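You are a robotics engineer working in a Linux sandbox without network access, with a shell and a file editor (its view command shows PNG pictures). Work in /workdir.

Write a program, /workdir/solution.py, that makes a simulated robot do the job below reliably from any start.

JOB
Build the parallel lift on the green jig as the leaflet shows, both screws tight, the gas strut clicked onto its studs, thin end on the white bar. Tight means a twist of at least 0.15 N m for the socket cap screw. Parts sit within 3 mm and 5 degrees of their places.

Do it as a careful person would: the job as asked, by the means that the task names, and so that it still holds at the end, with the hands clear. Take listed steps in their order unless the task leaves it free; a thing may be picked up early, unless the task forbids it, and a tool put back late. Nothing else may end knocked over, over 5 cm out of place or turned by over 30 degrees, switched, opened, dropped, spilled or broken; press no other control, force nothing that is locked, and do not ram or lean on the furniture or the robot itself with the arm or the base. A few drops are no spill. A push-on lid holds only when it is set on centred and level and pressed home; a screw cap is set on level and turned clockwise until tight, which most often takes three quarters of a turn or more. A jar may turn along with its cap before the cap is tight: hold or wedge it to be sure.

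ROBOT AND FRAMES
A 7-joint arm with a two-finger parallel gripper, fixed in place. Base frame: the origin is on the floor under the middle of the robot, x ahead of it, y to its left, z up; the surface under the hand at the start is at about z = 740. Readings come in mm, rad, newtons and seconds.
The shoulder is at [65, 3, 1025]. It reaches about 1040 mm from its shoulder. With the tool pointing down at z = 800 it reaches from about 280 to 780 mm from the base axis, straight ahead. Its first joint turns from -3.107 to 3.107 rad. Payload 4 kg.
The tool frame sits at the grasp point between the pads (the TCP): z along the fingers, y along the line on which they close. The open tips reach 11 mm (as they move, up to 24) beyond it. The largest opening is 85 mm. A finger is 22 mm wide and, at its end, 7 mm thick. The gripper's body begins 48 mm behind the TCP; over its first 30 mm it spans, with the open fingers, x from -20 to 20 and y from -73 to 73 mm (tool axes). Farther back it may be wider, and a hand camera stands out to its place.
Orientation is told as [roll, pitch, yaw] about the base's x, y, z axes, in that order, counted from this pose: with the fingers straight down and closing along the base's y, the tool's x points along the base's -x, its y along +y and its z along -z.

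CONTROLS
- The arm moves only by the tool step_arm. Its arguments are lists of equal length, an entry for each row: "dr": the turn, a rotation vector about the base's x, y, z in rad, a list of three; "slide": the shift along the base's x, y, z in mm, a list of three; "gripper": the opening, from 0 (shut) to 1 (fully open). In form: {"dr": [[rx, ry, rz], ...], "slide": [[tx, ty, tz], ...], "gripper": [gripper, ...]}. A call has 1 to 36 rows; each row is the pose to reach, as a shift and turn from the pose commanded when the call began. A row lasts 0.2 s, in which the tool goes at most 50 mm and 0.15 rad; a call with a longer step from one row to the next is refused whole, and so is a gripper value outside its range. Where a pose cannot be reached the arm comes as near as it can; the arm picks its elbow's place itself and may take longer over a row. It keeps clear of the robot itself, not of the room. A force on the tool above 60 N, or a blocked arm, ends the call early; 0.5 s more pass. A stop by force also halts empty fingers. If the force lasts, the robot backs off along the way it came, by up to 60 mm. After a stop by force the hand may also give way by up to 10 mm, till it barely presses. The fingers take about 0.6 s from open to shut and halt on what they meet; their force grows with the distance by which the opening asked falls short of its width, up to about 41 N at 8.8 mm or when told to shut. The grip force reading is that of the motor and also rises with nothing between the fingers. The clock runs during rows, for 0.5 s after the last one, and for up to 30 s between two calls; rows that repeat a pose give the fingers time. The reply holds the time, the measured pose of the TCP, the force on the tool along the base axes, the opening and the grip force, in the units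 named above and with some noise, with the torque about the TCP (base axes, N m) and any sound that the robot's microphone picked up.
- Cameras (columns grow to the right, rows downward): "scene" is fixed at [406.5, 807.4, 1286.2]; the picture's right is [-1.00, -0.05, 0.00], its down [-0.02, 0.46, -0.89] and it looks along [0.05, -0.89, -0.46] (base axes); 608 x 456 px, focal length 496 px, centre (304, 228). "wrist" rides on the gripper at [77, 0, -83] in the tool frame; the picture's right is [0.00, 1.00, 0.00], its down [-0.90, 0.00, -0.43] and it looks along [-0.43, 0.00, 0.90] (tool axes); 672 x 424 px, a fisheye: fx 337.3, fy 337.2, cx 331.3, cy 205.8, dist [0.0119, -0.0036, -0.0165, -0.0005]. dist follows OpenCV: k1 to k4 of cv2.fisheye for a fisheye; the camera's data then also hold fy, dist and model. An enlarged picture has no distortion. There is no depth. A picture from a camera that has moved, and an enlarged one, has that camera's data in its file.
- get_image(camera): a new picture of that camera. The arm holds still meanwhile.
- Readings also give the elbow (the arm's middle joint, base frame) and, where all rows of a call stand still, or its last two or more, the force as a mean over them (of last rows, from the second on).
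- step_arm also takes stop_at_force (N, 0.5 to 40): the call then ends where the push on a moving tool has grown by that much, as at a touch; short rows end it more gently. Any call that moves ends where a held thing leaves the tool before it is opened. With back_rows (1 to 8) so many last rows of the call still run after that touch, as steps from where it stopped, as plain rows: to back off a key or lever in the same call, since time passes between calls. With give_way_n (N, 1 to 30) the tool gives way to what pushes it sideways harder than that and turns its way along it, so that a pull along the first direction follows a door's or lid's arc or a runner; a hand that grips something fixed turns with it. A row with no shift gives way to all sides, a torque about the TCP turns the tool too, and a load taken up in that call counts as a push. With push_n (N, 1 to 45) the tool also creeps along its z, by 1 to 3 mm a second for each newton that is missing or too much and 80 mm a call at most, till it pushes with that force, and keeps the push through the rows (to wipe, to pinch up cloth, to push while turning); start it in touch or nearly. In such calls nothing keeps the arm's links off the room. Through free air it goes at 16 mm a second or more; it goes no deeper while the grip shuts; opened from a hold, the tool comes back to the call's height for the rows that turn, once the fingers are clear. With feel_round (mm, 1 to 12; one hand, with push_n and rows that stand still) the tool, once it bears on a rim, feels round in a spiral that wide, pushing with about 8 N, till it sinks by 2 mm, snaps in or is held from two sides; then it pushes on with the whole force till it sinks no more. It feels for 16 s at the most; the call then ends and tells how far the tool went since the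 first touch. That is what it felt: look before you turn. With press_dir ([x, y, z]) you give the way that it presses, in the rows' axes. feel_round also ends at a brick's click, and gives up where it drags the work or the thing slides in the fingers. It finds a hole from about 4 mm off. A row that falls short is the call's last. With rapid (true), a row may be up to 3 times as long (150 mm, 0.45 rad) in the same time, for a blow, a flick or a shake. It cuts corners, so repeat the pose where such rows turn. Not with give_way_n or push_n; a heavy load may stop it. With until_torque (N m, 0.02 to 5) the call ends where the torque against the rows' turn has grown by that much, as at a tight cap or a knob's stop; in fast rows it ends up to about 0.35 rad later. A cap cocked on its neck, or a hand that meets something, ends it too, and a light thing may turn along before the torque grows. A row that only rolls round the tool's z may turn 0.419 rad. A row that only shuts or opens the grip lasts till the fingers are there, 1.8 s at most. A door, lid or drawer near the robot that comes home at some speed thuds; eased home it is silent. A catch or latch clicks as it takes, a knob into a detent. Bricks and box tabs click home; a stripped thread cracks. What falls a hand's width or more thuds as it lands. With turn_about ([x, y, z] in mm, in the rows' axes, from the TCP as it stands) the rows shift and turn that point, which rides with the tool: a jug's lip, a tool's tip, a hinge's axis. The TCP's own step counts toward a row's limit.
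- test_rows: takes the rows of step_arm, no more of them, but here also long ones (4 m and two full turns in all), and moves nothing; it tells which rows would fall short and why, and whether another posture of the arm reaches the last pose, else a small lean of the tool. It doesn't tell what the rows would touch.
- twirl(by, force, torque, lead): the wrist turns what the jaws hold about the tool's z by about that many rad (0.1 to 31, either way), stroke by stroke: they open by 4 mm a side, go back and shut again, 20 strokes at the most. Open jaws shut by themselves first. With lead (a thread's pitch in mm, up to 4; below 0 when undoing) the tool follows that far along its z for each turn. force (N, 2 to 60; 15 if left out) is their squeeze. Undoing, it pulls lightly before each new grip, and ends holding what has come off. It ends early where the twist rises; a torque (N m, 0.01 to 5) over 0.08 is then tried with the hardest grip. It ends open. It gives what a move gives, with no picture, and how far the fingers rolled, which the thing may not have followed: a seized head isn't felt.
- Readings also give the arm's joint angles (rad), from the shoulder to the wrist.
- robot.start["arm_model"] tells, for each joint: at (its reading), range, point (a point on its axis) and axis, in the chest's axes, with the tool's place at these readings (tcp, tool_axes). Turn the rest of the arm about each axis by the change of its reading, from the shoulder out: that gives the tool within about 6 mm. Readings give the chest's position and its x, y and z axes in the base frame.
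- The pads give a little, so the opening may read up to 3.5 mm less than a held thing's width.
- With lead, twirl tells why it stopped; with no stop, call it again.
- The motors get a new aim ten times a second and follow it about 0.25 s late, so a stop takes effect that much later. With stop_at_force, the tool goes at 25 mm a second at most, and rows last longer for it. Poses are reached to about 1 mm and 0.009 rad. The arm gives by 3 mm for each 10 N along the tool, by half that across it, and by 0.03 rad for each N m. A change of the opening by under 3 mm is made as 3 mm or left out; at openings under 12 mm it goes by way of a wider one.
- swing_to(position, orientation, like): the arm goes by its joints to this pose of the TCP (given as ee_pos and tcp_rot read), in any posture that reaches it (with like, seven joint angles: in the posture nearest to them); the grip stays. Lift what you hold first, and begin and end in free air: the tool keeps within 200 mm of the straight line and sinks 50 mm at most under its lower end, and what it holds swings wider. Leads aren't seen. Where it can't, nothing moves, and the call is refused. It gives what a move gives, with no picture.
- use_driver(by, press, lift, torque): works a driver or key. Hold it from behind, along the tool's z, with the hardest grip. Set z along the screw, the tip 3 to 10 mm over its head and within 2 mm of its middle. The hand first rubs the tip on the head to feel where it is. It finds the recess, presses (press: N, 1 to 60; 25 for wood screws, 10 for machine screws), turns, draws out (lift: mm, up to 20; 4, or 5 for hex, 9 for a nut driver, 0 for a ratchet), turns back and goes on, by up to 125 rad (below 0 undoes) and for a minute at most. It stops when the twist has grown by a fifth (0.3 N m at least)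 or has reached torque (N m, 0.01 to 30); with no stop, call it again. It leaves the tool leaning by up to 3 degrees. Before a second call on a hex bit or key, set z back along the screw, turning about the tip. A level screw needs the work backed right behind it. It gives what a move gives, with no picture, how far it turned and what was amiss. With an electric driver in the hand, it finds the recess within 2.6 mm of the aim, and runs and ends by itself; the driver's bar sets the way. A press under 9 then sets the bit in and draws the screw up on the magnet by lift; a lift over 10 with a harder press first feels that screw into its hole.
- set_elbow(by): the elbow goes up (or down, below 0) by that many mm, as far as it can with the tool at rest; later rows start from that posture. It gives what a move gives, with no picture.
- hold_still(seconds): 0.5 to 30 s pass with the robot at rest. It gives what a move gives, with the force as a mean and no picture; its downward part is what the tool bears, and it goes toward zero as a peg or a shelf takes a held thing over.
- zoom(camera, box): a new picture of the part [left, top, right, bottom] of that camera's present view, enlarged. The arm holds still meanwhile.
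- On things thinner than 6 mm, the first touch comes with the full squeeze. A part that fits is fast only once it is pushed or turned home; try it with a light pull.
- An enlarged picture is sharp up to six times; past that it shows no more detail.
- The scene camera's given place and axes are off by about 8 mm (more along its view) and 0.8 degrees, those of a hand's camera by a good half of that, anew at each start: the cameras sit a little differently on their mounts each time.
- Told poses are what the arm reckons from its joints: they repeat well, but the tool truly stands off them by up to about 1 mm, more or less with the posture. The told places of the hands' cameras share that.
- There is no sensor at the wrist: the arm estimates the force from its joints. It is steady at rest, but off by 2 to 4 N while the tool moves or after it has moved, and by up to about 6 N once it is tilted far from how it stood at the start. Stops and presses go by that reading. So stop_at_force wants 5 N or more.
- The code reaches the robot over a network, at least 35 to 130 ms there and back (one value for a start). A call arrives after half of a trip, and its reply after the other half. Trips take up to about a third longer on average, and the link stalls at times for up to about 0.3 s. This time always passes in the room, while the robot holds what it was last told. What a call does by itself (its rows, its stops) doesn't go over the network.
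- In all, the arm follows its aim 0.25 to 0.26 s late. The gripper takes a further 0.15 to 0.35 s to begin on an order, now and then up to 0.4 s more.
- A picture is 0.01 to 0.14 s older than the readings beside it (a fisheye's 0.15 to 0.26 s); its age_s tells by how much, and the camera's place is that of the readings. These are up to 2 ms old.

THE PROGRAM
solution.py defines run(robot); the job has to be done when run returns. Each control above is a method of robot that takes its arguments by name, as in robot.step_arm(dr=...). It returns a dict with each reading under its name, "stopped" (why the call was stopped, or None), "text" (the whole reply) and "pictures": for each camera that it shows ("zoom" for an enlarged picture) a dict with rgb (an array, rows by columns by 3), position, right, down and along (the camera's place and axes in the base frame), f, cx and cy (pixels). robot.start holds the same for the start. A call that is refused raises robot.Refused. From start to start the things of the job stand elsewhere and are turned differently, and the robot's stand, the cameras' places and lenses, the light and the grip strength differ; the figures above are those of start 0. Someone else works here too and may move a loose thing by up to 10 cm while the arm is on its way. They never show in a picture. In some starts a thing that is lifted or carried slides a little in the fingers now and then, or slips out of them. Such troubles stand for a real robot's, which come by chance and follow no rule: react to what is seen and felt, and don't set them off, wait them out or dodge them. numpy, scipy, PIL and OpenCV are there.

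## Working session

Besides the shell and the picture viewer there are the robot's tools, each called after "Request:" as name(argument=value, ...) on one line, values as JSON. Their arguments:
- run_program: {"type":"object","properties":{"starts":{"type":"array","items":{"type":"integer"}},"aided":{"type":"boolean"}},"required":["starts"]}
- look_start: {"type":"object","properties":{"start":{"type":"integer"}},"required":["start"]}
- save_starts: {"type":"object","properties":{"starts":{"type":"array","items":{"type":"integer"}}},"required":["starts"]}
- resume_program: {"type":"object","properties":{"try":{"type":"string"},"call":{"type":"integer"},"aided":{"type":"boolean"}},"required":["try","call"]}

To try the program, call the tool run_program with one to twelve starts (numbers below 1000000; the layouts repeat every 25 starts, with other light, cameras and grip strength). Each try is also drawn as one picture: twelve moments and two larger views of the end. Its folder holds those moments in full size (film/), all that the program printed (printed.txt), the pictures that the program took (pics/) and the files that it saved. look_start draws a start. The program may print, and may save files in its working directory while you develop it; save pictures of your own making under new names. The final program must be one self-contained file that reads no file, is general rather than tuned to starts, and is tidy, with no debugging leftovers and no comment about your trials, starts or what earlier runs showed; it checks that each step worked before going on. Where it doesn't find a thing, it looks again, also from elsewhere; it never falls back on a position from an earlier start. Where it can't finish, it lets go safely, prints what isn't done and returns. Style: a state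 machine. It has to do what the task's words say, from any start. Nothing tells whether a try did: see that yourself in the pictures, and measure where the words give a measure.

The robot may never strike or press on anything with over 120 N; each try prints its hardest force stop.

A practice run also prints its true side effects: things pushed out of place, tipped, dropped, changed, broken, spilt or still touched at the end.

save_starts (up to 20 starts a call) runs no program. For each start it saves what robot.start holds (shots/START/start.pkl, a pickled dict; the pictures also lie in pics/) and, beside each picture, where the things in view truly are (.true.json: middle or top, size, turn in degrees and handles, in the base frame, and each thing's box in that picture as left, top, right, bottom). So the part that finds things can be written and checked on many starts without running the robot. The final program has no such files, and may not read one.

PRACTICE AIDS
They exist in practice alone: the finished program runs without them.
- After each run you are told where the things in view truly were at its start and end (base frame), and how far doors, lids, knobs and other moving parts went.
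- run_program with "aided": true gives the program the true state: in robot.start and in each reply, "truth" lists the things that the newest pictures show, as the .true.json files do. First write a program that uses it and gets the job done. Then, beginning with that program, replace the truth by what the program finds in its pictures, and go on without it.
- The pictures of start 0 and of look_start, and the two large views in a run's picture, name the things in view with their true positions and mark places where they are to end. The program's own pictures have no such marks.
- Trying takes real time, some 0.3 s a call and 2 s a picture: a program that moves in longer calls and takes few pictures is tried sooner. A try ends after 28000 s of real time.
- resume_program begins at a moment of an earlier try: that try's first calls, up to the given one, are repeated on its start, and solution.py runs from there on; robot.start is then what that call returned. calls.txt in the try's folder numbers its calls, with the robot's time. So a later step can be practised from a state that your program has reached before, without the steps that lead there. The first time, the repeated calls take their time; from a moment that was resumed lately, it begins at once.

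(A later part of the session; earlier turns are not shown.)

```bash
cd /workdir; ls; wc -l src/*
```

```text
build.py
dev
ed.py
lg.sh
mont.py
pics
runs
shots
solution.py
src
start0
   119 src/a_geometry.py
   233 src/b_shapes.py
   247 src/c_hand.py
   491 src/d_vision.py
   430 src/e_planner.py
    40 src/f_eye.py
   602 src/g_job.py
  2162 total
```

```bash
cd /workdir; cat src/g_job*
```

```text
# ---------------------------------------------------------------------------------------
# The job
# ---------------------------------------------------------------------------------------

# What is on the table: the shape, how many, and for each of its rests the usual heights.
STOCK = ((WHITE_BAR, 1, [[0]]), (LEAFLET, 1, [[0]]), (KEY, 1, [[0]]), (PLATE, 2, [[16]]),
         (DOWEL_BOARD, 1, [[0]]), (PLATE_REST, 1, [[0]]), (KEY_BOARD, 1, [[0]]),
         (PLAIN_BAR, 1, [[0]]), (STRUT, 1, [[0]]), (BUSH, 4, [[0], [0]]), (DOWEL, 4, [[4], []]),
         (SCREW, 2, [[0]]))
MOST_TROUBLES, MOST_PICKS = 9, 16
FIRM_PUSH, SEATED, NUDGE_DEPTH = 46, 1.8, 3.5
SCREW_TORQUE, LEAST_TORQUE, SCREW_LEAD = 0.25, 0.18, 1.25


class Slot:
    """A part's place in the assembly.

    The part meets its counterpart at entry above that place, must sink by catch before it may
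    be let go, and is let go at one of the release heights or where it bears with the push.
    The host is the thing by which the place is sighted, with a ring on it if there is one.
    """

    def __init__(self, name, shape, at, entry, catch, push, release_heights, host=None, ring=None):
        self.name, self.shape, self.thing = name, shape, Thing(shape, at)
        self.entry, self.catch, self.push = entry, catch, push
        self.release_heights, self.host, self.ring = release_heights, host, ring
        self.filled = self.done = False
        self.proud = 0.0
        self.let_go_at = None
        self.tries = self.picks = 0

    @property
    def pose(self):
        return self.thing.pose


def slots_on(jig):
    """The places of all parts, in the leaflet's order."""
    def at(xy, z, yaw=0.0):
        return jig.pose @ flat_pose(*xy, z, yaw)

    across = bearing(LINKS[1] - LINKS[0])
    stud = HOLE_OFFSET + BAR_STUD * level(across)[:2]
    dowels = [Slot("dowel %d" % (k + 1), DOWEL, at(hole, JIG_TOP), 12, 3.5, 20, (0, 4),
                   jig, JIG.rings[k]) for k, hole in enumerate(DOWEL_HOLES)]
    bars = [Slot(shape.name, shape, at(side * HOLE_OFFSET, LINK_TOP, across), 38, 30, 9, (0,))
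            for shape, side in ((PLAIN_BAR, -1), (WHITE_BAR, 1))]
    bushes = [Slot("bush %d" % (k + 1), BUSH, at(hole, POST_TOP - 25), 37.6, 10, 16,
                   (2.5, 10, 17), dowels[k].thing) for k, hole in enumerate(DOWEL_HOLES)]
    plates = [Slot("plate %d" % (k + 1), PLATE, at(link, POST_TOP), 12.6, 6, 12, (0, 3),
                   jig, JIG.rings[4 + k]) for k, link in enumerate(LINKS)]
    screws = [Slot("screw %d" % (k + 1), SCREW, at(link, POST_TOP - 12), 20, 5, 7, (12, 14),
                   plates[k].thing, PLATE.rings[2]) for k, link in enumerate(LINKS)]
    strut = Slot("strut", STRUT, at((BALL_POST + stud) / 2, 51.5, bearing(stud - BALL_POST)),
                 8, 4, 14, (0,))
    return dowels + bars + bushes + plates + screws + [strut]


def features_of(thing):
    """Groups of points to look at, one close view for each."""
    if thing.shape.radius < 75:
        return [thing.corners]
    along = thing.shape.corners[:, 0]
    return [thing.corners[side * along > along.max() - 30] for side in (1, -1)]


class Job:
    """The state machine: each state does one step, checks it and returns the next state."""

    def __init__(self, robot):
        self.robot = robot
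        self.hand = Hand(robot)
        self.eye = Eye(robot, self.hand)
        self.planner = Planner(self.hand)
        self.jig = self.slot = self.part = self.move = self.load = None
        self.slots, self.shots, self.views, self.mirages = [], [], [], []
        self.surveys = self.troubles = 0
        self.last_held_at = self.hand.place

    def run(self):
        state = self.wake
        while state:
            try:
                state = state()
            except (Trouble, self.robot.Refused) as trouble:
                print("%s: %s" % (state.__name__, trouble))
                self.troubles += 1
                state = self.recover if self.troubles < MOST_TROUBLES + 3 else self.give_up

    # ----- helpers -----

    @property
    def built(self):
        return [self.jig] + [slot.thing for slot in self.slots if slot.filled]

    def loose(self, shape):
        return [t for t in self.planner.things if t.shape is shape and t not in self.built]

    def on_jig(self, thing):
        off = apply(inverse(self.jig.pose), thing.centre) - JIG.centre
        return np.all(np.abs(off[:2]) < JIG.half[:2])

    def way_to(self, end):
        opening = self.hand.opening if self.load else max(self.hand.opening, self.hand.asked_opening)
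        return self.planner.stations(end, opening, self.load)

    def travel(self, end):
        stations = self.way_to(end)
        if not stations:
            raise Trouble("there is no free way")
        self.hand.go(*stations, stride=30.0 if self.load else 45.0)
        if self.load and not self.holds():
            raise Trouble("the %s has left the fingers" % self.load.shape.name)

    def holds(self):
        grasp = self.move.grasp
        return (5.0 if grasp.use == "pluck" else grasp.width - 4.0) < self.hand.opening < grasp.width + 2.5

    def look(self, points, axes, distance, margin, sight=-EZ):
        """Goes to where the camera sees the points well, and takes a view."""
        vantages = self.planner.vantages(points, axes, distance, self.hand.opening, self.load,
                                         self.eye.lens, sight)
        for tool in itertools.islice(vantages, 12):
            if self.way_to(tool):
                self.travel(tool)
                return self.eye.view(points, margin)
        raise Trouble("there is no place to look from")

    def side_views(self, points):
        """Slanting views of the points from the left and from the right."""
        azimuth, views = self.hand.azimuth(points.mean(axis=0)), []
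        for side in (1, -1):
            slant = rot(level(azimuth) * 0.55 * side)
            with contextlib.suppress(Trouble):
                views.append(self.look(points, slant @ tool_axes(azimuth, 0.3), 200, 25, -slant @ EZ))
        return views

    def doubts(self, thing):
        """Counts the vain tries at a thing in this spot; a dowel seldom stands off its board."""
        odd = thing.shape is DOWEL and thing.upright and all(
            board.distance(thing.pose[:3, 3]) > 0 for board in self.loose(DOWEL_BOARD))
        return odd + sum(m.shape is thing.shape and np.linalg.norm(m.centre - thing.centre) < 8
                         for m in self.mirages)

    def take_stock(self, stock):
        """Finds the loose things in the latest survey: where they usually rest, else anywhere."""
        views = [self.eye.develop(shot) for shot in self.shots]
        planner = self.planner
        planner.things, planner.table = self.built, table_outline(views, self.jig)
        for shape, count, heights in stock:
            count -= sum(slot.filled and slot.shape is shape for slot in self.slots)
            if count:
                floors = [planner.floor + np.array(usual) for usual in heights]
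                found = find(shape, views, *WORK_AREA, floors, planner.things, count, planner.table)
                planner.things += sorted(found, key=self.doubts)[:count]
        for shape in dict.fromkeys(slot.shape for slot in self.slots):
            empty = [slot for slot in self.slots if slot.shape is shape and not slot.filled]
            unsure = [t for t in self.loose(shape) if t.sharpness < 0.36 or self.doubts(t) or self.on_jig(t)]
            missing = len(empty) - len(self.loose(shape)) + len(unsure)
            if missing:
                planner.things = [thing for thing in planner.things if thing not in unsure]
                places = [raised(slot.pose, slot.entry * share) for slot in empty for share in (0, 0.5, 0.9)]
                found = unsure + find_fallen(shape, views, planner.floor, planner.things, planner.table, places)
                found.sort(key=lambda thing: 0.3 * (self.doubts(thing) - thing.share) - thing.merit
                           + 0.06 * thing.askew
                           + min(0.3, np.linalg.norm(thing.centre - self.last_held_at) / 1000))
                planner.things += distinct(found, self.loose(shape))[:missing]

    def push_down(self, point, radius, opening, above, firm, most=np.inf):
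        """Presses with the finger tips on a spot that should come to lie at a point.

        Returns by how much it stays higher.
        """
        hand = self.hand
        tool = self.planner.poke(point, radius, opening)
        hand.asked_opening = opening
        self.travel(raised(tool, above + 3))
        hand.settle(raised(tool, above + 3), 0.7)
        proud = np.inf
        for _ in range(6):
            hand.press(tool[:2, 3], tool[2, 3] - 5, most, steady=True,
                       until=lambda force: force > firm and hand.place[2] < tool[2, 3] + 0.8)
            before, proud = proud, min(proud, hand.pressed_to - tool[2, 3])
            if proud < 0.8 or proud > before - 0.3 or most < FIRM_PUSH:
                break
        if opening:
            hand.grip(opening + 7)
        hand.lift(12)
        return proud

    def reach_down(self, tool):
        if not self.hand.feel(tool):
            raise Trouble("the open fingers met something")
        self.hand.settle(tool, 0.7)

    def let_go(self):
        self.hand.grip(self.move.target.opening)
        self.load = None

    def rise(self):
        """Lifts the hand and its load straight up, clear of the parts."""
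        lowest = self.planner.lowest(self.hand.pose, self.hand.opening, self.load)
        if lowest < self.planner.floor + 75:
            self.hand.lift(min(90, self.planner.floor + 78 - lowest))

    def judge(self, proud, fast=True):
        """Ends the work on a slot by the height at which its part has been felt.

        A part that is not home is worked on once more, and after that taken up and set in anew.
        """
        slot = self.slot
        slot.tries += 1
        if abs(proud) < SEATED and fast:
            slot.done, self.troubles = True, 0
            return self.choose
        slot.proud, missing = proud, proud <= -SEATED
        if missing or slot.tries % 2 == 0:
            self.planner.things.remove(slot.thing)
            slot.filled = False
            if not missing:
                self.planner.things.append(Thing(slot.shape, raised(slot.pose, proud)))
                return self.choose
        raise Trouble("the %s is not home (%.1f mm off its height)" % (slot.name, proud))

    # ----- states: getting to know the table -----

    def wake(self):
        """Brings the arm into the posture with its elbow upright, high over the table."""
        for radius, height, azimuth in itertools.product(
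                (500, 430), (1220, 1160), (0, self.hand.azimuth(self.hand.place))):
            try:
                self.hand.swing(self.eye.overlook(radius, azimuth, height, 0.44))
                return self.survey
            except self.robot.Refused:
                continue
        self.hand.go(self.eye.overlook(500, 0, 1220, 0.44))
        return self.survey

    def survey(self):
        """Takes pictures of the whole table, each time from other places."""
        self.hand.asked_opening = FULL_OPENING
        azimuths = np.linspace(-0.95, 0.95, 5) + (0, 0.16, -0.16)[self.surveys % 3]
        self.surveys += 1
        self.shots = []
        for tool in ([self.eye.overlook(405, a, 1100, 0.36) for a in azimuths]
                     + [self.eye.overlook(640, a, 1180, 0.64) for a in azimuths[::-1]]):
            if self.way_to(tool):
                self.travel(tool)
                self.shots.append(self.eye.shoot(SURVEY_BOX))
        if len(self.shots) < 4:
            raise Trouble("the arm cannot look over the table")
        if self.slots:
            return self.find_parts
        self.eye.table_colour = table_colour([shot[0] for shot in self.shots])
        return self.find_jig

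    def find_jig(self):
        views = [self.eye.develop(shot) for shot in self.shots]
        rough = candidates(JIG, np.eye(4), TABLE_HEIGHT, views, *WORK_AREA, 1, [])
        if not rough:
            raise Trouble("the jig is not to be seen")
        self.jig = rough[0]
        self.take_stock(STOCK[:3])
        centre = self.jig.centre
        view = self.look(centre[None], tool_axes(self.hand.azimuth(centre), 0.44), 400, 250)
        best = max((fit(jig, [view], 25, freedoms(jig, (EX, EY, EZ)))
                    for jig in (self.jig, reversed_thing(self.jig))), key=lambda t: t.sharpness)
        if best.score < 0.4:
            raise Trouble("the jig is not where it seemed to be")
        self.jig.pose = raised(best.pose, TABLE_HEIGHT - best.pose[2, 3])
        self.views = [view]
        return self.measure_jig

    def measure_jig(self):
        """Sights the jig's holes from several sides and touches its plate."""
        for link, heading, pitch, roll in ((0, 0, 0, 0), (0, 0, 0.7, 0), (0, 1.5, 0, -0.2),
                                           (1, 0, 0, 0), (1, -1.5, 0, 0.2), (1, 1.9, 0, 0)):
            point = apply(self.jig.pose, [*LINKS[link], LINK_TOP])
            axes = tool_axes(self.hand.azimuth(point) + heading, pitch, roll)
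            with contextlib.suppress(Trouble):
                self.views.append(self.look(point + box_corners((-30, 30), (-30, 30), [0]), axes, 215, 55))
        sightings = [s for view in self.views for s in sight_jig(self.jig, view)]
        if len(sightings) < 12:
            raise Trouble("too few of the jig's holes are to be seen")
        self.jig.pose = calibrate(self.jig, sightings, 3.0)[1]
        self.jig.pose[2, 3] += self.push_down(apply(self.jig.pose, EZ * JIG_TOP), 11, 0, 6, 7, 7)
        self.eye.correction, self.jig.pose, misfit = calibrate(self.jig, sightings, 0.3)
        if misfit > 0.5 or abs(self.jig.pose[2, 3] - TABLE_HEIGHT) > 6:
            raise Trouble("the sightings of the jig do not agree")
        self.planner.floor = self.jig.pose[2, 3]
        self.slots = slots_on(self.jig)
        return self.find_parts

    def find_parts(self):
        """Takes stock; a round part that has dropped into its place is left there."""
        self.take_stock(STOCK)
        for slot in self.slots:
            for part in self.loose(slot.shape) if slot.shape.round_about_z else ():
                off = (part.pose - slot.pose)[:3, 3]
                if (not slot.filled and part.upright and np.hypot(*off[:2]) < 4
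                        and off[2] < slot.entry + 10 and not self.doubts(part) > 1):
                    self.mirages.append(part)
                    self.planner.things[self.planner.things.index(part)] = slot.thing
                    slot.filled, slot.proud = True, slot.entry - slot.catch
        return self.choose

    # ----- states: bringing a part to its place -----

    def choose(self):
        """Takes up the first step of the leaflet that is not done."""
        self.slot = slot = next((slot for slot in self.slots if not slot.done), None)
        if not slot:
            return self.withdraw
        self.hand.raise_elbow()
        if slot.filled:
            return {DOWEL: self.press_home, BUSH: self.press_home, PLATE: self.press_home,
                    SCREW: self.tighten, STRUT: self.click_on}.get(slot.shape, self.centre_bar)
        self.move, parts = self.plan(), self.loose(slot.shape)
        if not self.move and not parts:
            raise Trouble("no %s is to be seen" % slot.shape.name)
        self.part = self.move.thing if self.move else min(parts, key=self.doubts)
        return self.inspect

    def plan(self, only=None):
        """The next move; parts that the coming one would hem in are moved away first."""
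        planner, slot = self.planner, self.slot
        later = {s.shape: s for s in self.slots if not s.filled and s.shape is not slot.shape}
        for shape, its_slot in later.items():
            for part in [part for part in self.loose(shape) if only in (None, part)]:
                move = planner.rescue(part, slot.thing, its_slot, self.slots)
                if move:
                    return move
        parts = [part for part in self.loose(slot.shape) if only in (None, part)]
        in_the_way = [part for part in parts if self.on_jig(part)]
        return planner.next_move(in_the_way, slot) or planner.next_move(parts, slot)

    def inspect(self):
        """Looks closely at the chosen part and its neighbours, and plans anew."""
        part, others, planned = self.part, self.planner.others(self.part), self.move
        axes = tool_axes(self.hand.azimuth(part.centre), 0.3)
        if planned:
            axes = (planned.source.at @ planned.grasp.tool)[:3, :3]
            self.hand.asked_opening = planned.source.opening
        self.mirages.append(Thing(part.shape, part.pose))
        self.views = [self.look(points, axes, 200, 25) for points in features_of(part)]
        found = relocate(part, self.views, others)
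        if self.troubles or part.askew or self.on_jig(part) or not planned:
            self.views += [view for points in features_of(part) for view in self.side_views(points)]
            found = relocate_anyhow(found, self.views, others, self.planner.floor)
        if not found.confirmed:
            raise Trouble("the %s is not where it was seen" % part.shape.name)
        part.pose = found.pose
        for other in others:
            if other not in self.built and other.distance(part.shell).min() < 30:
                found = fit(other, self.views, 3, None, self.planner.others(other))
                if found.confirmed and found.share > 0.2:
                    other.pose = found.pose
        self.move = self.plan(part)
        if not self.move and not planned:
            raise Trouble("the %s cannot be reached" % part.shape.name)
        self.mirages.pop()
        self.slot.picks += 1
        if self.slot.picks > MOST_PICKS:
            return self.give_up
        if not self.move:
            return self.choose
        return self.nudge if self.move.grasp.use == "nudge" else self.take

    def nudge(self):
        """Draws a part that cannot be gripped out of its corner."""
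        hand, move = self.hand, self.move
        tool, shift = move.source.at @ move.grasp.tool, (move.target.at - move.source.at)[:3, 3]
        hand.asked_opening = 0
        self.travel(raised(tool, 25))
        self.reach_down(raised(tool, 5))
        hand.press(tool[:2, 3], tool[2, 3] - 4, 4, step=1.5)
        hand.rows([-NUDGE_DEPTH * EZ] * 2 + list(segment(np.zeros(3), shift, 2.5) - NUDGE_DEPTH * EZ))
        self.last_held_at = apply(move.target.at, move.thing.shape.centre)
        self.rise()
        return self.survey

    def take(self):
        hand, move, part = self.hand, self.move, self.move.thing
        likeness = inverse(part.pose) @ move.source.at
        tool = move.source.at @ move.grasp.tool
        hand.asked_opening = move.source.opening
        tips = apply(tool, EZ * tip_reach(move.source.opening))
        near = part.corners[np.linalg.norm(part.corners - tips, axis=1) < 60]
        self.travel(raised(tool, near[:, 2].max() + 22 - tips[2]))
        glance = self.eye.view(near, 12)
        others = self.planner.others(part)
        found = fit(part, self.views + [glance], 3, freedoms(part, (EX, EY, EZ)), others)
        if not fit(found, [glance], 0.5, None, others).crisp:
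            raise Trouble("the %s has been moved" % part.shape.name)
        part.pose = found.pose
        tool = part.pose @ likeness @ move.grasp.tool
        hand.go(raised(tool, near[:, 2].max() + 8 - tips[2]))
        self.reach_down(tool)
        before = hand.pose
        hand.grip(0)
        if not self.holds():
            hand.grip(move.source.opening)
            raise Trouble("the fingers did not get the %s" % part.shape.name)
        self.load = Thing(part.shape, as_gripped(move.grasp, inverse(before) @ part.pose @ likeness))
        self.planner.things.remove(part)
        if move.grasp.use == "drag":
            return self.drag
        hand.lift(16)
        return self.aim if move.final else self.lay_down

    def drag(self):
        self.hand.go(self.move.target.at @ self.move.grasp.tool, stride=10)
        return self.leave_on_table

    def put_away(self):
        """Finds a free spot for the part in the hand, so that it can be taken anew."""
        held = Thing(self.load.shape, self.move.source.at)
        self.move = self.planner.staging(held, None, self.planner.things, {},
                                         [(self.move.grasp, Stance(0.0))]) or self.move
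        if self.move.final:
            raise Trouble("there is no free spot for the %s" % held.shape.name)
        return self.lay_down

    def lay_down(self):
        tool = self.move.target.at @ inverse(self.load.pose)
        self.travel(raised(tool, 12))
        if not self.hand.feel(raised(tool, 3)) and self.hand.place[2] > tool[2, 3] + 9:
            self.planner.things.append(Thing(OBSTACLE, flat_pose(*tool[:2, 3], self.planner.floor)))
            raise Trouble("something lies where the %s was to go" % self.load.shape.name)
        self.hand.press(tool[:2, 3], tool[2, 3] - 0.6, 6, step=1.5)
        return self.leave_on_table

    def leave_on_table(self):
        laid = Thing(self.load.shape, self.move.target.at)
        laid.pose = raised(laid.pose, self.planner.floor - laid.rest_height)
        self.planner.things.append(laid)
        self.let_go()
        if self.move.grasp.use in ("drag", "tip"):
            self.hand.go(shifted(self.hand.pose, -30 * self.hand.pose[:3, 2]), stride=8)
            self.last_held_at = laid.centre
            self.rise()
            return self.survey
        self.hand.lift(25)
        return self.choose

    def aim(self):
        """Sights the place with the part in the hand, and how the part sits in the fingers."""
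        slot, target = self.slot, self.move.target
        tool = target.at @ inverse(self.load.pose)
        if slot.host:
            rings = [slot.ring] if slot.ring else slot.host.shape.rings
            points = apply(slot.host.pose, rings[0].points)
            view = self.look(points, tool[:3, :3], 190, 30)
            others = self.planner.things + [Thing(self.load.shape, self.hand.pose @ self.load.pose)]
            host = fit(slot.host, [view], 4, freedoms(slot.host, turns=()),
                       [other for other in others if other is not slot.host])
            mark = (mark_at(slot.ring, host.pose, [view], 1.8, []) if slot.ring
                    else host.centre if host.crisp else None)
            if mark is not None:
                offset, ray = (mark - target.at[:3, 3]) * [1, 1, 0], unit(view.eye - mark)
                if ray[2] < 0.82:
                    offset -= ray * (ray @ offset) * [1, 1, 0]
                target.at = shifted(target.at, offset)
                if tool[2, 2] < -0.94:
                    slot.thing.pose = shifted(slot.pose, (target.at - slot.pose)[:3, 3] * [1, 1, 0])
        else:
            self.travel(raised(tool, slot.entry + 15))
        held = Thing(self.load.shape, self.hand.pose @ self.load.pose)
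        near = held.corners[np.linalg.norm(held.corners - self.hand.place, axis=1) < 90]
        slide = slide_in_hand(held, self.eye.view(near, 14))
        self.load.pose = inverse(self.hand.pose) @ raised(held.pose, -slide)
        return self.insert

    def insert(self):
        hand, slot = self.hand, self.slot
        release = self.move.target.at @ inverse(self.load.pose)
        seat = release[2, 3] - (self.move.target.at[2, 3] - slot.pose[2, 3])
        above = raised(release, seat + slot.entry + 4 - release[2, 3])
        self.travel(above)
        hand.settle(above)
        hand.sounds.clear()
        hand.press(release[:2, 3], release[2, 3], slot.push)
        if hand.pressed_to > seat + slot.entry - slot.catch:
            hand.feel_round(slot.push)
            if hand.pressed_to > seat + slot.entry - 1.5:
                raise Trouble("the %s does not go in" % slot.name)
            hand.press(hand.place[:2], release[2, 3], slot.push)
        slot.filled, slot.proud, slot.let_go_at = True, hand.pressed_to - seat, hand.pose
        self.let_go()
        self.planner.things.append(slot.thing)
        hand.lift(20)
        return self.choose

    # ----- states: making it fast -----

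    def press_home(self):
        slot = self.slot
        top, radius, opening, above, firm = {DOWEL: (50, 3.9, 0, 14, FIRM_PUSH),
                                             BUSH: (25, 9, 13, 20, FIRM_PUSH),
                                             PLATE: (8, 11, 0, 4, 10)}[slot.shape]
        return self.judge(self.push_down(apply(slot.pose, EZ * top), radius, opening,
                                         max(slot.proud + 4, above), firm))

    def centre_bar(self):
        """Centres the bar's holes on the dowels, as the bushes need it."""
        hand, slot, offsets = self.hand, self.slot, []
        for ring in BAR_RINGS:
            points = apply(slot.pose, ring.points)
            dowel = min((thing for thing in self.built if thing.shape is DOWEL),
                        key=lambda thing: thing.distance(points).mean())
            view = self.look(points, tool_axes(hand.azimuth(points[0])), 200, 16)
            dowel = fit(dowel, [view], 3, None, [self.jig, slot.thing])
            bar = fit(slot.thing, [view], 4.5, freedoms(slot.thing, turns=()), [dowel])
            if not (bar.crisp and dowel.crisp):
                raise Trouble("the %s is not seen on its dowels" % slot.name)
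            offsets.append((apply(bar.pose, ring.centre) - dowel.centre) * [1, 1, 0])
        slot.tries += 1
        if np.linalg.norm(offsets, axis=1).max() < (1.4 if slot.tries < 5 else 2.0):
            slot.done, self.troubles = True, 0
            return self.choose
        if slot.tries > 6:
            raise Trouble("the %s cannot be centred" % slot.name)
        tool, opening = slot.let_go_at, 40
        hand.asked_opening = opening
        self.travel(raised(tool, 24))
        self.reach_down(tool)
        along = slot.pose[:3, 0]
        shift = along * (along @ (hand.place - tool[:3, 3])) - np.mean(offsets, axis=0)
        turn = np.cross(offsets[0] - offsets[1], along) / (2 * BAR_HOLE)
        tool = pose(tool[:3, 3] + shift, rot(turn) @ tool[:3, :3])
        hand.grip(0)
        hand.go(raised(tool, 4))
        hand.settle(raised(tool, 2.5), 0.3)
        hand.press(tool[:2, 3], tool[2, 3] - 1, 5, step=1.5)
        slot.let_go_at = hand.pose
        hand.grip(opening)
        hand.lift(25)
        return self.centre_bar

    def tighten(self):
        """Turns the screw by its head till it is tight, and feels that it has gone all the way."""
        hand, slot = self.hand, self.slot
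        tool = self.planner.poke(apply(slot.pose, EZ * (21.5 + np.clip(slot.proud, 0, 8))), 0, 26)
        hand.asked_opening = 26
        self.travel(raised(tool, 14))
        hand.settle(raised(tool, 14))
        self.reach_down(tool)
        twists = []
        for _ in range(8):
            stop = hand.note(self.robot.twirl(by=25, force=15, torque=SCREW_TORQUE, lead=SCREW_LEAD))["stopped"]
            if stop:
                told = re.search(r"at about ([0-9.]+) N m", stop)
                twists.append(float(told[1]) if told else SCREW_TORQUE * ("torque asked" in stop))
                if not told or len(twists) == 3:
                    break
        hand.grip(26)
        hand.lift(15)
        proud = self.push_down(apply(slot.pose, EZ * 28), 5, 0, 12, 8, 8)
        if max(twists, default=0) < LEAST_TORQUE and abs(proud) < 2:
            slot.proud = 0.0
            raise Trouble("the %s is not tight" % slot.name)
        return self.judge(proud)

    def click_on(self):
        slot = self.slot
        prouds = [self.push_down(apply(slot.pose, [side * STRUT_SOCKET, 0, 15.3]), 7, 0,
                                 max(slot.proud + 4, 6), FIRM_PUSH) for side in (-1, 1)]
        clicked = any("snap" in sound or "click" in sound for sound in self.hand.sounds)
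        return self.judge(max(prouds, key=abs), clicked)

    # ----- states: ending, and getting out of trouble -----

    def recover(self):
        """Gets clear; a part still in the hand is tried again or put away, else all is seen anew."""
        self.last_held_at = self.hand.place
        if self.load and not self.holds():
            self.load = None
        self.rise()
        self.hand.raise_elbow()
        if self.load:
            return self.aim if self.move.final and self.troubles in (1, 4) else self.put_away
        return self.survey if self.troubles < MOST_TROUBLES else self.give_up

    def withdraw(self):
        self.travel(self.eye.overlook(450, self.hand.azimuth(self.jig.centre), 1150, 0.44))
        print("The lift is built.")

    def give_up(self):
        with contextlib.suppress(self.robot.Refused):
            if self.load:
                lowest = self.planner.lowest(self.hand.pose, self.hand.opening, self.load)
                self.hand.feel(raised(self.hand.pose, self.planner.floor - lowest))
                self.let_go()
            self.rise()
        print("Not done: " + (", ".join(slot.name for slot in self.slots if not slot.done)
                              if self.slots else "all of it, for the jig was not found"))


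def run(robot):
    Job(robot).run()
```

```bash
cd /workdir; cat src/a_geometry.py src/b_shapes.py
```

```text
"""Builds the parallel lift on the green jig, as the leaflet shows it.

Lengths are in mm, angles in rad, forces in N; poses are 4 x 4 matrices in the base frame.
"""
import contextlib
import functools
import itertools
import re

import cv2
import numpy as np
from scipy import ndimage
from scipy.optimize import least_squares
from scipy.spatial.transform import Rotation

# ---------------------------------------------------------------------------------------
# Geometry
# ---------------------------------------------------------------------------------------

EX, EY, EZ = np.eye(3)
TOOL_DOWN = np.diag([-1.0, 1.0, -1.0])


class Trouble(Exception):
    """A step did not work; it may be tried again."""


def wrap(angle):
    return (angle + np.pi) % (2 * np.pi) - np.pi


def unit(v):
    return v / np.maximum(np.linalg.norm(v, axis=-1, keepdims=True), 1e-12)


def rot(vector):
    return cv2.Rodrigues(np.asarray(vector, float))[0]


def rotvec(matrix):
    return Rotation.from_matrix(matrix).as_rotvec()


def level(angle):
    return np.array([np.cos(angle), np.sin(angle), 0.0])


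def bearing(v):
    return np.arctan2(v[1], v[0])


def angle_from_up(direction):
    return np.arccos(np.clip(direction[2], -1, 1))


def pose(place=(0, 0, 0), axes=None):
    result = np.eye(4)
    result[:3, 3] = place
    if axes is not None:
        result[:3, :3] = axes
    return result


def flat_pose(x, y, z, yaw=0.0):
    return pose((x, y, z), rot(EZ * yaw))


def inverse(t):
    return pose(-t[:3, :3].T @ t[:3, 3], t[:3, :3].T)


def apply(t, points):
    return np.asarray(points, float) @ t[:3, :3].T + t[:3, 3]


def shifted(t, by):
    return pose(t[:3, 3] + by, t[:3, :3])


def raised(t, by):
    return shifted(t, EZ * by)


def tool_axes(heading, pitch=0.0, roll=0.0):
    """The camera's side faces the heading; with pitch > 0 the fingers point that way too."""
    return rot(EZ * heading) @ rot(EX * roll) @ rot(-EY * pitch) @ np.diag([1.0, -1.0, -1.0])


def heading_and_lean(axes):
    """Splits tool axes into a heading and a lean, the latter as a level rotation vector."""
    hinge = np.cross(-EZ, axes[:, 2])
    lean = unit(hinge) * np.arctan2(np.linalg.norm(hinge), -axes[2, 2])
    return bearing(rot(-lean) @ axes[:, 0]), lean


def rounded_box(length, width, radius, spacing=1.0):
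    """The outline of a box with round corners, anticlockwise, in even steps."""
    corners = []
    for k, (sx, sy) in enumerate(((1, 1), (-1, 1), (-1, -1), (1, -1))):
        arc = (k + np.linspace(0, 1, 13)) * np.pi / 2
        corners.append(np.c_[sx * (length / 2 - radius) + radius * np.cos(arc),
                             sy * (width / 2 - radius) + radius * np.sin(arc)])
    loop = np.vstack(corners + [corners[0][:1]])
    run = np.r_[0, np.cumsum(np.linalg.norm(np.diff(loop, axis=0), axis=1) + 1e-9)]
    at = np.linspace(0, run[-1], max(12, int(run[-1] / spacing)), endpoint=False)
    return np.c_[np.interp(at, run, loop[:, 0]), np.interp(at, run, loop[:, 1])]


def box_corners(xs, ys, zs):
    return np.array(list(itertools.product(xs, ys, zs)), float)


def segment(start, end, spacing):
    return np.linspace(start, end, int(np.linalg.norm(np.subtract(end, start)) / spacing) + 2)


def angle_between(a, b):
    """The angle by which two poses are turned against each other."""
    return np.arccos(np.clip((np.trace(a[:3, :3].T @ b[:3, :3]) - 1) / 2, -1, 1))


# ---------------------------------------------------------------------------------------
# Shapes: one description serves for seeing things and for keeping clear of them
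# ---------------------------------------------------------------------------------------

class Block:
    """A prism with round corners along the z of its frame."""

    def __init__(self, colour, length, width, low, high, radius=0.5, frame=np.eye(4)):
        self.colour, self.radius = colour, radius
        self.frame = frame @ pose((0, 0, (low + high) / 2))
        self.half = np.array([length, width, high - low]) / 2
        self.spacing = np.clip(max(length, width, high - low) / 60, 0.7, 8.0)
        self.rim = np.pad(rounded_box(length, width, radius, self.spacing), ((0, 0), (0, 1)))
        ends = EZ * self.half[2]
        self.corners = apply(self.frame, np.vstack([self.rim + ends, self.rim - ends]))
        self.shell = apply(self.frame, np.vstack([self.rim[::3] + z for z in segment(-ends, ends, 12)]))
        self.to_local = inverse(self.frame)

    def distance(self, points):
        """Signed distance of points, given in the shape's frame, from the surface."""
        q = np.abs(apply(self.to_local, points)) - self.half
        x, y = q[..., 0] + self.radius, q[..., 1] + self.radius
        side = (np.hypot(np.maximum(x, 0), np.maximum(y, 0))
                + np.minimum(np.maximum(x, y), 0) - self.radius)
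        return (np.hypot(np.maximum(side, 0), np.maximum(q[..., 2], 0))
                + np.minimum(np.maximum(side, q[..., 2]), 0))

    def silhouette(self, eye):
        """Points of the outline as seen from the eye, each with the outline's direction."""
        eye = apply(self.to_local, eye)
        along = unit(np.roll(self.rim, -1, 0) - np.roll(self.rim, 1, 0))
        facing = np.sum(np.cross(along, EZ) * (eye - self.rim), axis=1) > 0
        points, tangents = [], []
        for end in (1, -1):
            end_seen = end * eye[2] > self.half[2]
            edge = facing != end_seen
            points.append(self.rim[edge] + EZ * end * self.half[2])
            tangents.append(along[edge] * (end if end_seen else -end))
        heights = np.arange(self.spacing / 2 - self.half[2], self.half[2], self.spacing)
        for k in np.flatnonzero(facing != np.roll(facing, -1)):
            points.append((self.rim[k] + self.rim[(k + 1) % len(facing)]) / 2
                          + np.outer(heights, EZ))
            tangents.append(np.tile(EZ if facing[k] else -EZ, (len(heights), 1)))
        return apply(self.frame, np.vstack(points)), np.vstack(tangents) @ self.frame[:3, :3].T


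def peg(colour, diameter, low, high, x=0.0, y=0.0):
    return Block(colour, diameter, diameter, low, high, diameter / 2, pose((x, y, 0)))


def rod(colour, diameter, start, end, z):
    return Block(colour, diameter, diameter, start, end, diameter / 2,
                 pose((0, 0, z), rot(EY * np.pi / 2)))


class Ring:
    """A circle on a face that looks along the shape's z; the rim of a hole, unless solid."""

    def __init__(self, x, y, z, radius, solid=False):
        self.centre, self.solid = np.array([x, y, z], float), solid
        angles = np.linspace(0, 2 * np.pi, 40, endpoint=False)
        outward = np.c_[np.cos(angles), np.sin(angles), np.zeros(40)]
        self.points, self.tangents = self.centre + radius * outward, np.cross(EZ, outward)


class Shape:
    """A kind of thing, with the poses in which it can rest on a level surface.

    After a fall it may also lie upset: turned about its x by one of some angles. Its yaw has to
    be sought only within plus or minus spin. A fit with less than least_sharpness has missed it.
    """

    def __init__(self, name, blocks, rings=(), rests=(np.eye(4),), upsets=(), spin=np.pi,
                 round_about_z=False, least_sharpness=0.28):
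        self.name, self.blocks, self.rings = name, blocks, rings
        self.spin, self.round_about_z = spin, round_about_z
        self.least_sharpness = least_sharpness
        self.corners = np.vstack([b.corners for b in blocks] + [r.points for r in rings])
        self.centre = (self.corners.min(axis=0) + self.corners.max(axis=0)) / 2
        self.half = np.ptp(self.corners, axis=0) / 2
        self.radius = np.linalg.norm(self.corners - self.centre, axis=1).max()
        self.fair_rests, self.upsets = len(rests), upsets
        self.rests = [*rests, *map(self.rolled, upsets)]

    def rolled(self, angle):
        """The pose in which it touches a level surface when turned about its x."""
        axes = rot(EX * angle)
        return pose(-EZ * (self.corners @ axes[2]).min(), axes)

    def yaws(self, rest):
        if self.round_about_z and abs(rest[2, 2]) > 0.9:
            return np.zeros(1)
        count = int(min(2 * self.radius, 100) * self.spin / np.pi)
        return np.linspace(-self.spin, self.spin, count, endpoint=False)


class Thing:
    """A shape at a pose."""

    def __init__(self, shape, at, score=1.0):
        self.shape, self.pose, self.score = shape, at, score
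        self.sharpness = self.share = 0.0

    @property
    def crisp(self):
        """Whether the fit that gave this pose found the edges."""
        return self.sharpness > self.shape.least_sharpness * (1 if self.upright else 0.55)

    @property
    def confirmed(self):
        """Whether it found the colours too."""
        return self.crisp and self.score > 0.2

    @property
    def merit(self):
        return self.score + self.sharpness

    @property
    def posture(self):
        """The number of the shape's rest that is nearest to how the thing lies."""
        ups = np.array([rest[2, :3] for rest in self.shape.rests])
        if self.shape.round_about_z:
            return int(np.abs(np.arccos(ups[:, 2]) - angle_from_up(self.pose[:3, 2])).argmin())
        return int((ups @ self.pose[2, :3]).argmax())

    @property
    def rest(self):
        return self.shape.rests[self.posture]

    @property
    def upset(self):
        return self.posture >= self.shape.fair_rests

    @property
    def rest_height(self):
        return self.pose[2, 3] - self.rest[2, 3]

    @property
    def slope(self):
        """The turn, as a rotation vector, by which the thing is off a level rest."""
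        if self.shape.round_about_z:
            axis, resting = self.pose[:3, 2], angle_from_up(self.rest[:3, 2])
        else:
            axis, resting = self.pose[:3, :3] @ self.rest[2, :3], 0.0
        return np.cross(EZ, level(bearing(axis))) * (angle_from_up(axis) - resting)

    @property
    def askew(self):
        return self.upset or np.linalg.norm(self.slope) > 0.01

    @property
    def centre(self):
        return apply(self.pose, self.shape.centre)

    @property
    def corners(self):
        return apply(self.pose, self.shape.corners)

    @property
    def shell(self):
        return apply(self.pose, np.vstack([block.shell for block in self.shape.blocks]))

    @property
    def upright(self):
        return self.pose[2, 2] > 0.9

    def distance(self, points):
        local = apply(inverse(self.pose), points)
        return np.min([block.distance(local) for block in self.shape.blocks], axis=0)

    def gap(self, points, radii, most):
        """The least gap between the thing and some balls, if it is under most."""
        outside = np.abs(apply(inverse(self.pose), points) - self.shape.centre) - self.shape.half
        near = outside.max(axis=1) - radii < most
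        return min(most, (self.distance(points[near]) - radii[near]).min()) if near.any() else most


def lying(radius, height, droop):
    """A round part on its side: it rests on its rim at a height, and its foot points along x."""
    axes = rot(-EY * (np.pi / 2 - droop))
    return pose(EZ * radius * np.cos(droop) - axes @ (EZ * height), axes)


TABLE_HEIGHT = 740.0
JIG_TOP, LINK_TOP, POST_TOP, BALL_TOP = 8.0, 20.0, 45.5, 59.2
LINKS = np.array([[38.0, 124.3], [-38.0, -124.3]])
HOLE_OFFSET = np.array([45.0, 0.0])
DOWEL_HOLES = np.array([link + side * HOLE_OFFSET for link in LINKS for side in (1, -1)])
BALL_POST = np.array([23.5, 82.0])
BAR_HOLE, BAR_STUD, STRUT_SOCKET = 130.0, 76.3, 77.0

JIG = Shape("jig", [Block("green", 222, 317, 0, JIG_TOP, 10)]
            + [Block("black", 128, 42, JIG_TOP, LINK_TOP, 14, pose((*at, 0))) for at in LINKS]
            + [Block("black", 22, 46, JIG_TOP, 14, 5, pose((*(BALL_POST + [0, 10]), 0))),
               peg(None, 13, 14, 47, *BALL_POST), peg(None, 10, 47, BALL_TOP, *BALL_POST)]
            + [peg(None, 18.2, LINK_TOP, POST_TOP, *at) for at in LINKS]
            + [peg("black", 12, JIG_TOP, 12, *(side * np.array(at)))
               for at in ((96.5, 59.3), (96.5, -144.3)) for side in (1, -1)],
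            [Ring(*at, LINK_TOP - 1.4, 5.1) for at in DOWEL_HOLES]
            + [Ring(*at, POST_TOP - 0.7, 4.0) for at in LINKS])
DOWEL = Shape("dowel", [peg("steel", 10, 1, 49)],
              [Ring(0, 0, 50, 3.9, solid=True), Ring(0, 0, 49, 5, solid=True)],
              (np.eye(4), lying(5, 25, 0)), round_about_z=True, least_sharpness=0.23)
BUSH = Shape("bush", [peg("brass", 16, 0, 20), peg("brass", 22.8, 20, 25)], [Ring(0, 0, 24.7, 5.2)],
             (np.eye(4), lying(11.4, 20, 0.168)), [np.pi], round_about_z=True)
SCREW = Shape("screw", [peg("steel", 7.6, 0.5, 20), peg("steel", 12.9, 20, 27.7)], (),
              [lying(6.5, 20, 0.15)], [np.pi], round_about_z=True, least_sharpness=0.22)
ANY_SIDE = (np.pi / 2, -np.pi / 2, np.pi)
BAR_RINGS = [Ring(side * BAR_HOLE, 0, 19.5, 8.2) for side in (1, -1)]
PLAIN_BAR = Shape("plain bar", [Block("grey", 288, 28, 0, 20, 14)], BAR_RINGS,
                  upsets=[np.pi / 2], spin=np.pi / 2)
WHITE_BAR = Shape("white bar", [Block("white", 288, 28, 0, 20, 14),
                                peg(None, 10, 20, 39.2, BAR_STUD)], BAR_RINGS, upsets=ANY_SIDE)
PLATE = Shape("plate", [Block("black", 128, 42, 0, 8, 14)],
              [Ring(45, 0, 7.7, 5.2), Ring(-45, 0, 7.7, 5.2), Ring(0, 0, 7.7, 4.4)],
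              spin=np.pi / 2)
STRUT = Shape("strut", [peg("black", 17.6, 0.5, 15.3, side * STRUT_SOCKET) for side in (1, -1)]
              + [rod("neutral", 16, -68, 12.5, 8.5), rod("neutral", 5.5, 12.5, 68, 8.5)],
              upsets=ANY_SIDE, least_sharpness=0.19)
DOWEL_BOARD = Shape("dowel board", [Block("blue", 200, 110, 0, 14, 9)], spin=np.pi / 2)
PLATE_REST = Shape("plate rest", [Block("blue", 190, 100, 0, 4, 9)]
                   + [Block(None, 8, 96, 4, 16, 1, pose((x, 0, 0))) for x in (30, -30)],
                   spin=np.pi / 2)
KEY_BOARD = Shape("key board", [Block("blue", 200, 70, 0, 24, 9)], spin=np.pi / 2)
KEY = Shape("key", [Block("orange", 90, 16, 90, 106, 6), peg(None, 7, 4, 90)], spin=np.pi / 2)
OBSTACLE = Shape("obstacle", [peg(None, 70, 0, 40)])
LEAFLET_SLOPE = pose(axes=rot(-EY * 1.10)) @ pose((148.5, 0, 0))
LEAFLET = Shape("leaflet", [Block("white", 297, 420, -2, 0, frame=LEAFLET_SLOPE),
                            Block("bulk", 290, 414, -25, -2, frame=LEAFLET_SLOPE),
                            Block("bulk", 170, 420, 0, 2, frame=pose((108, 0, 0)))],
                spin=0.8)
```

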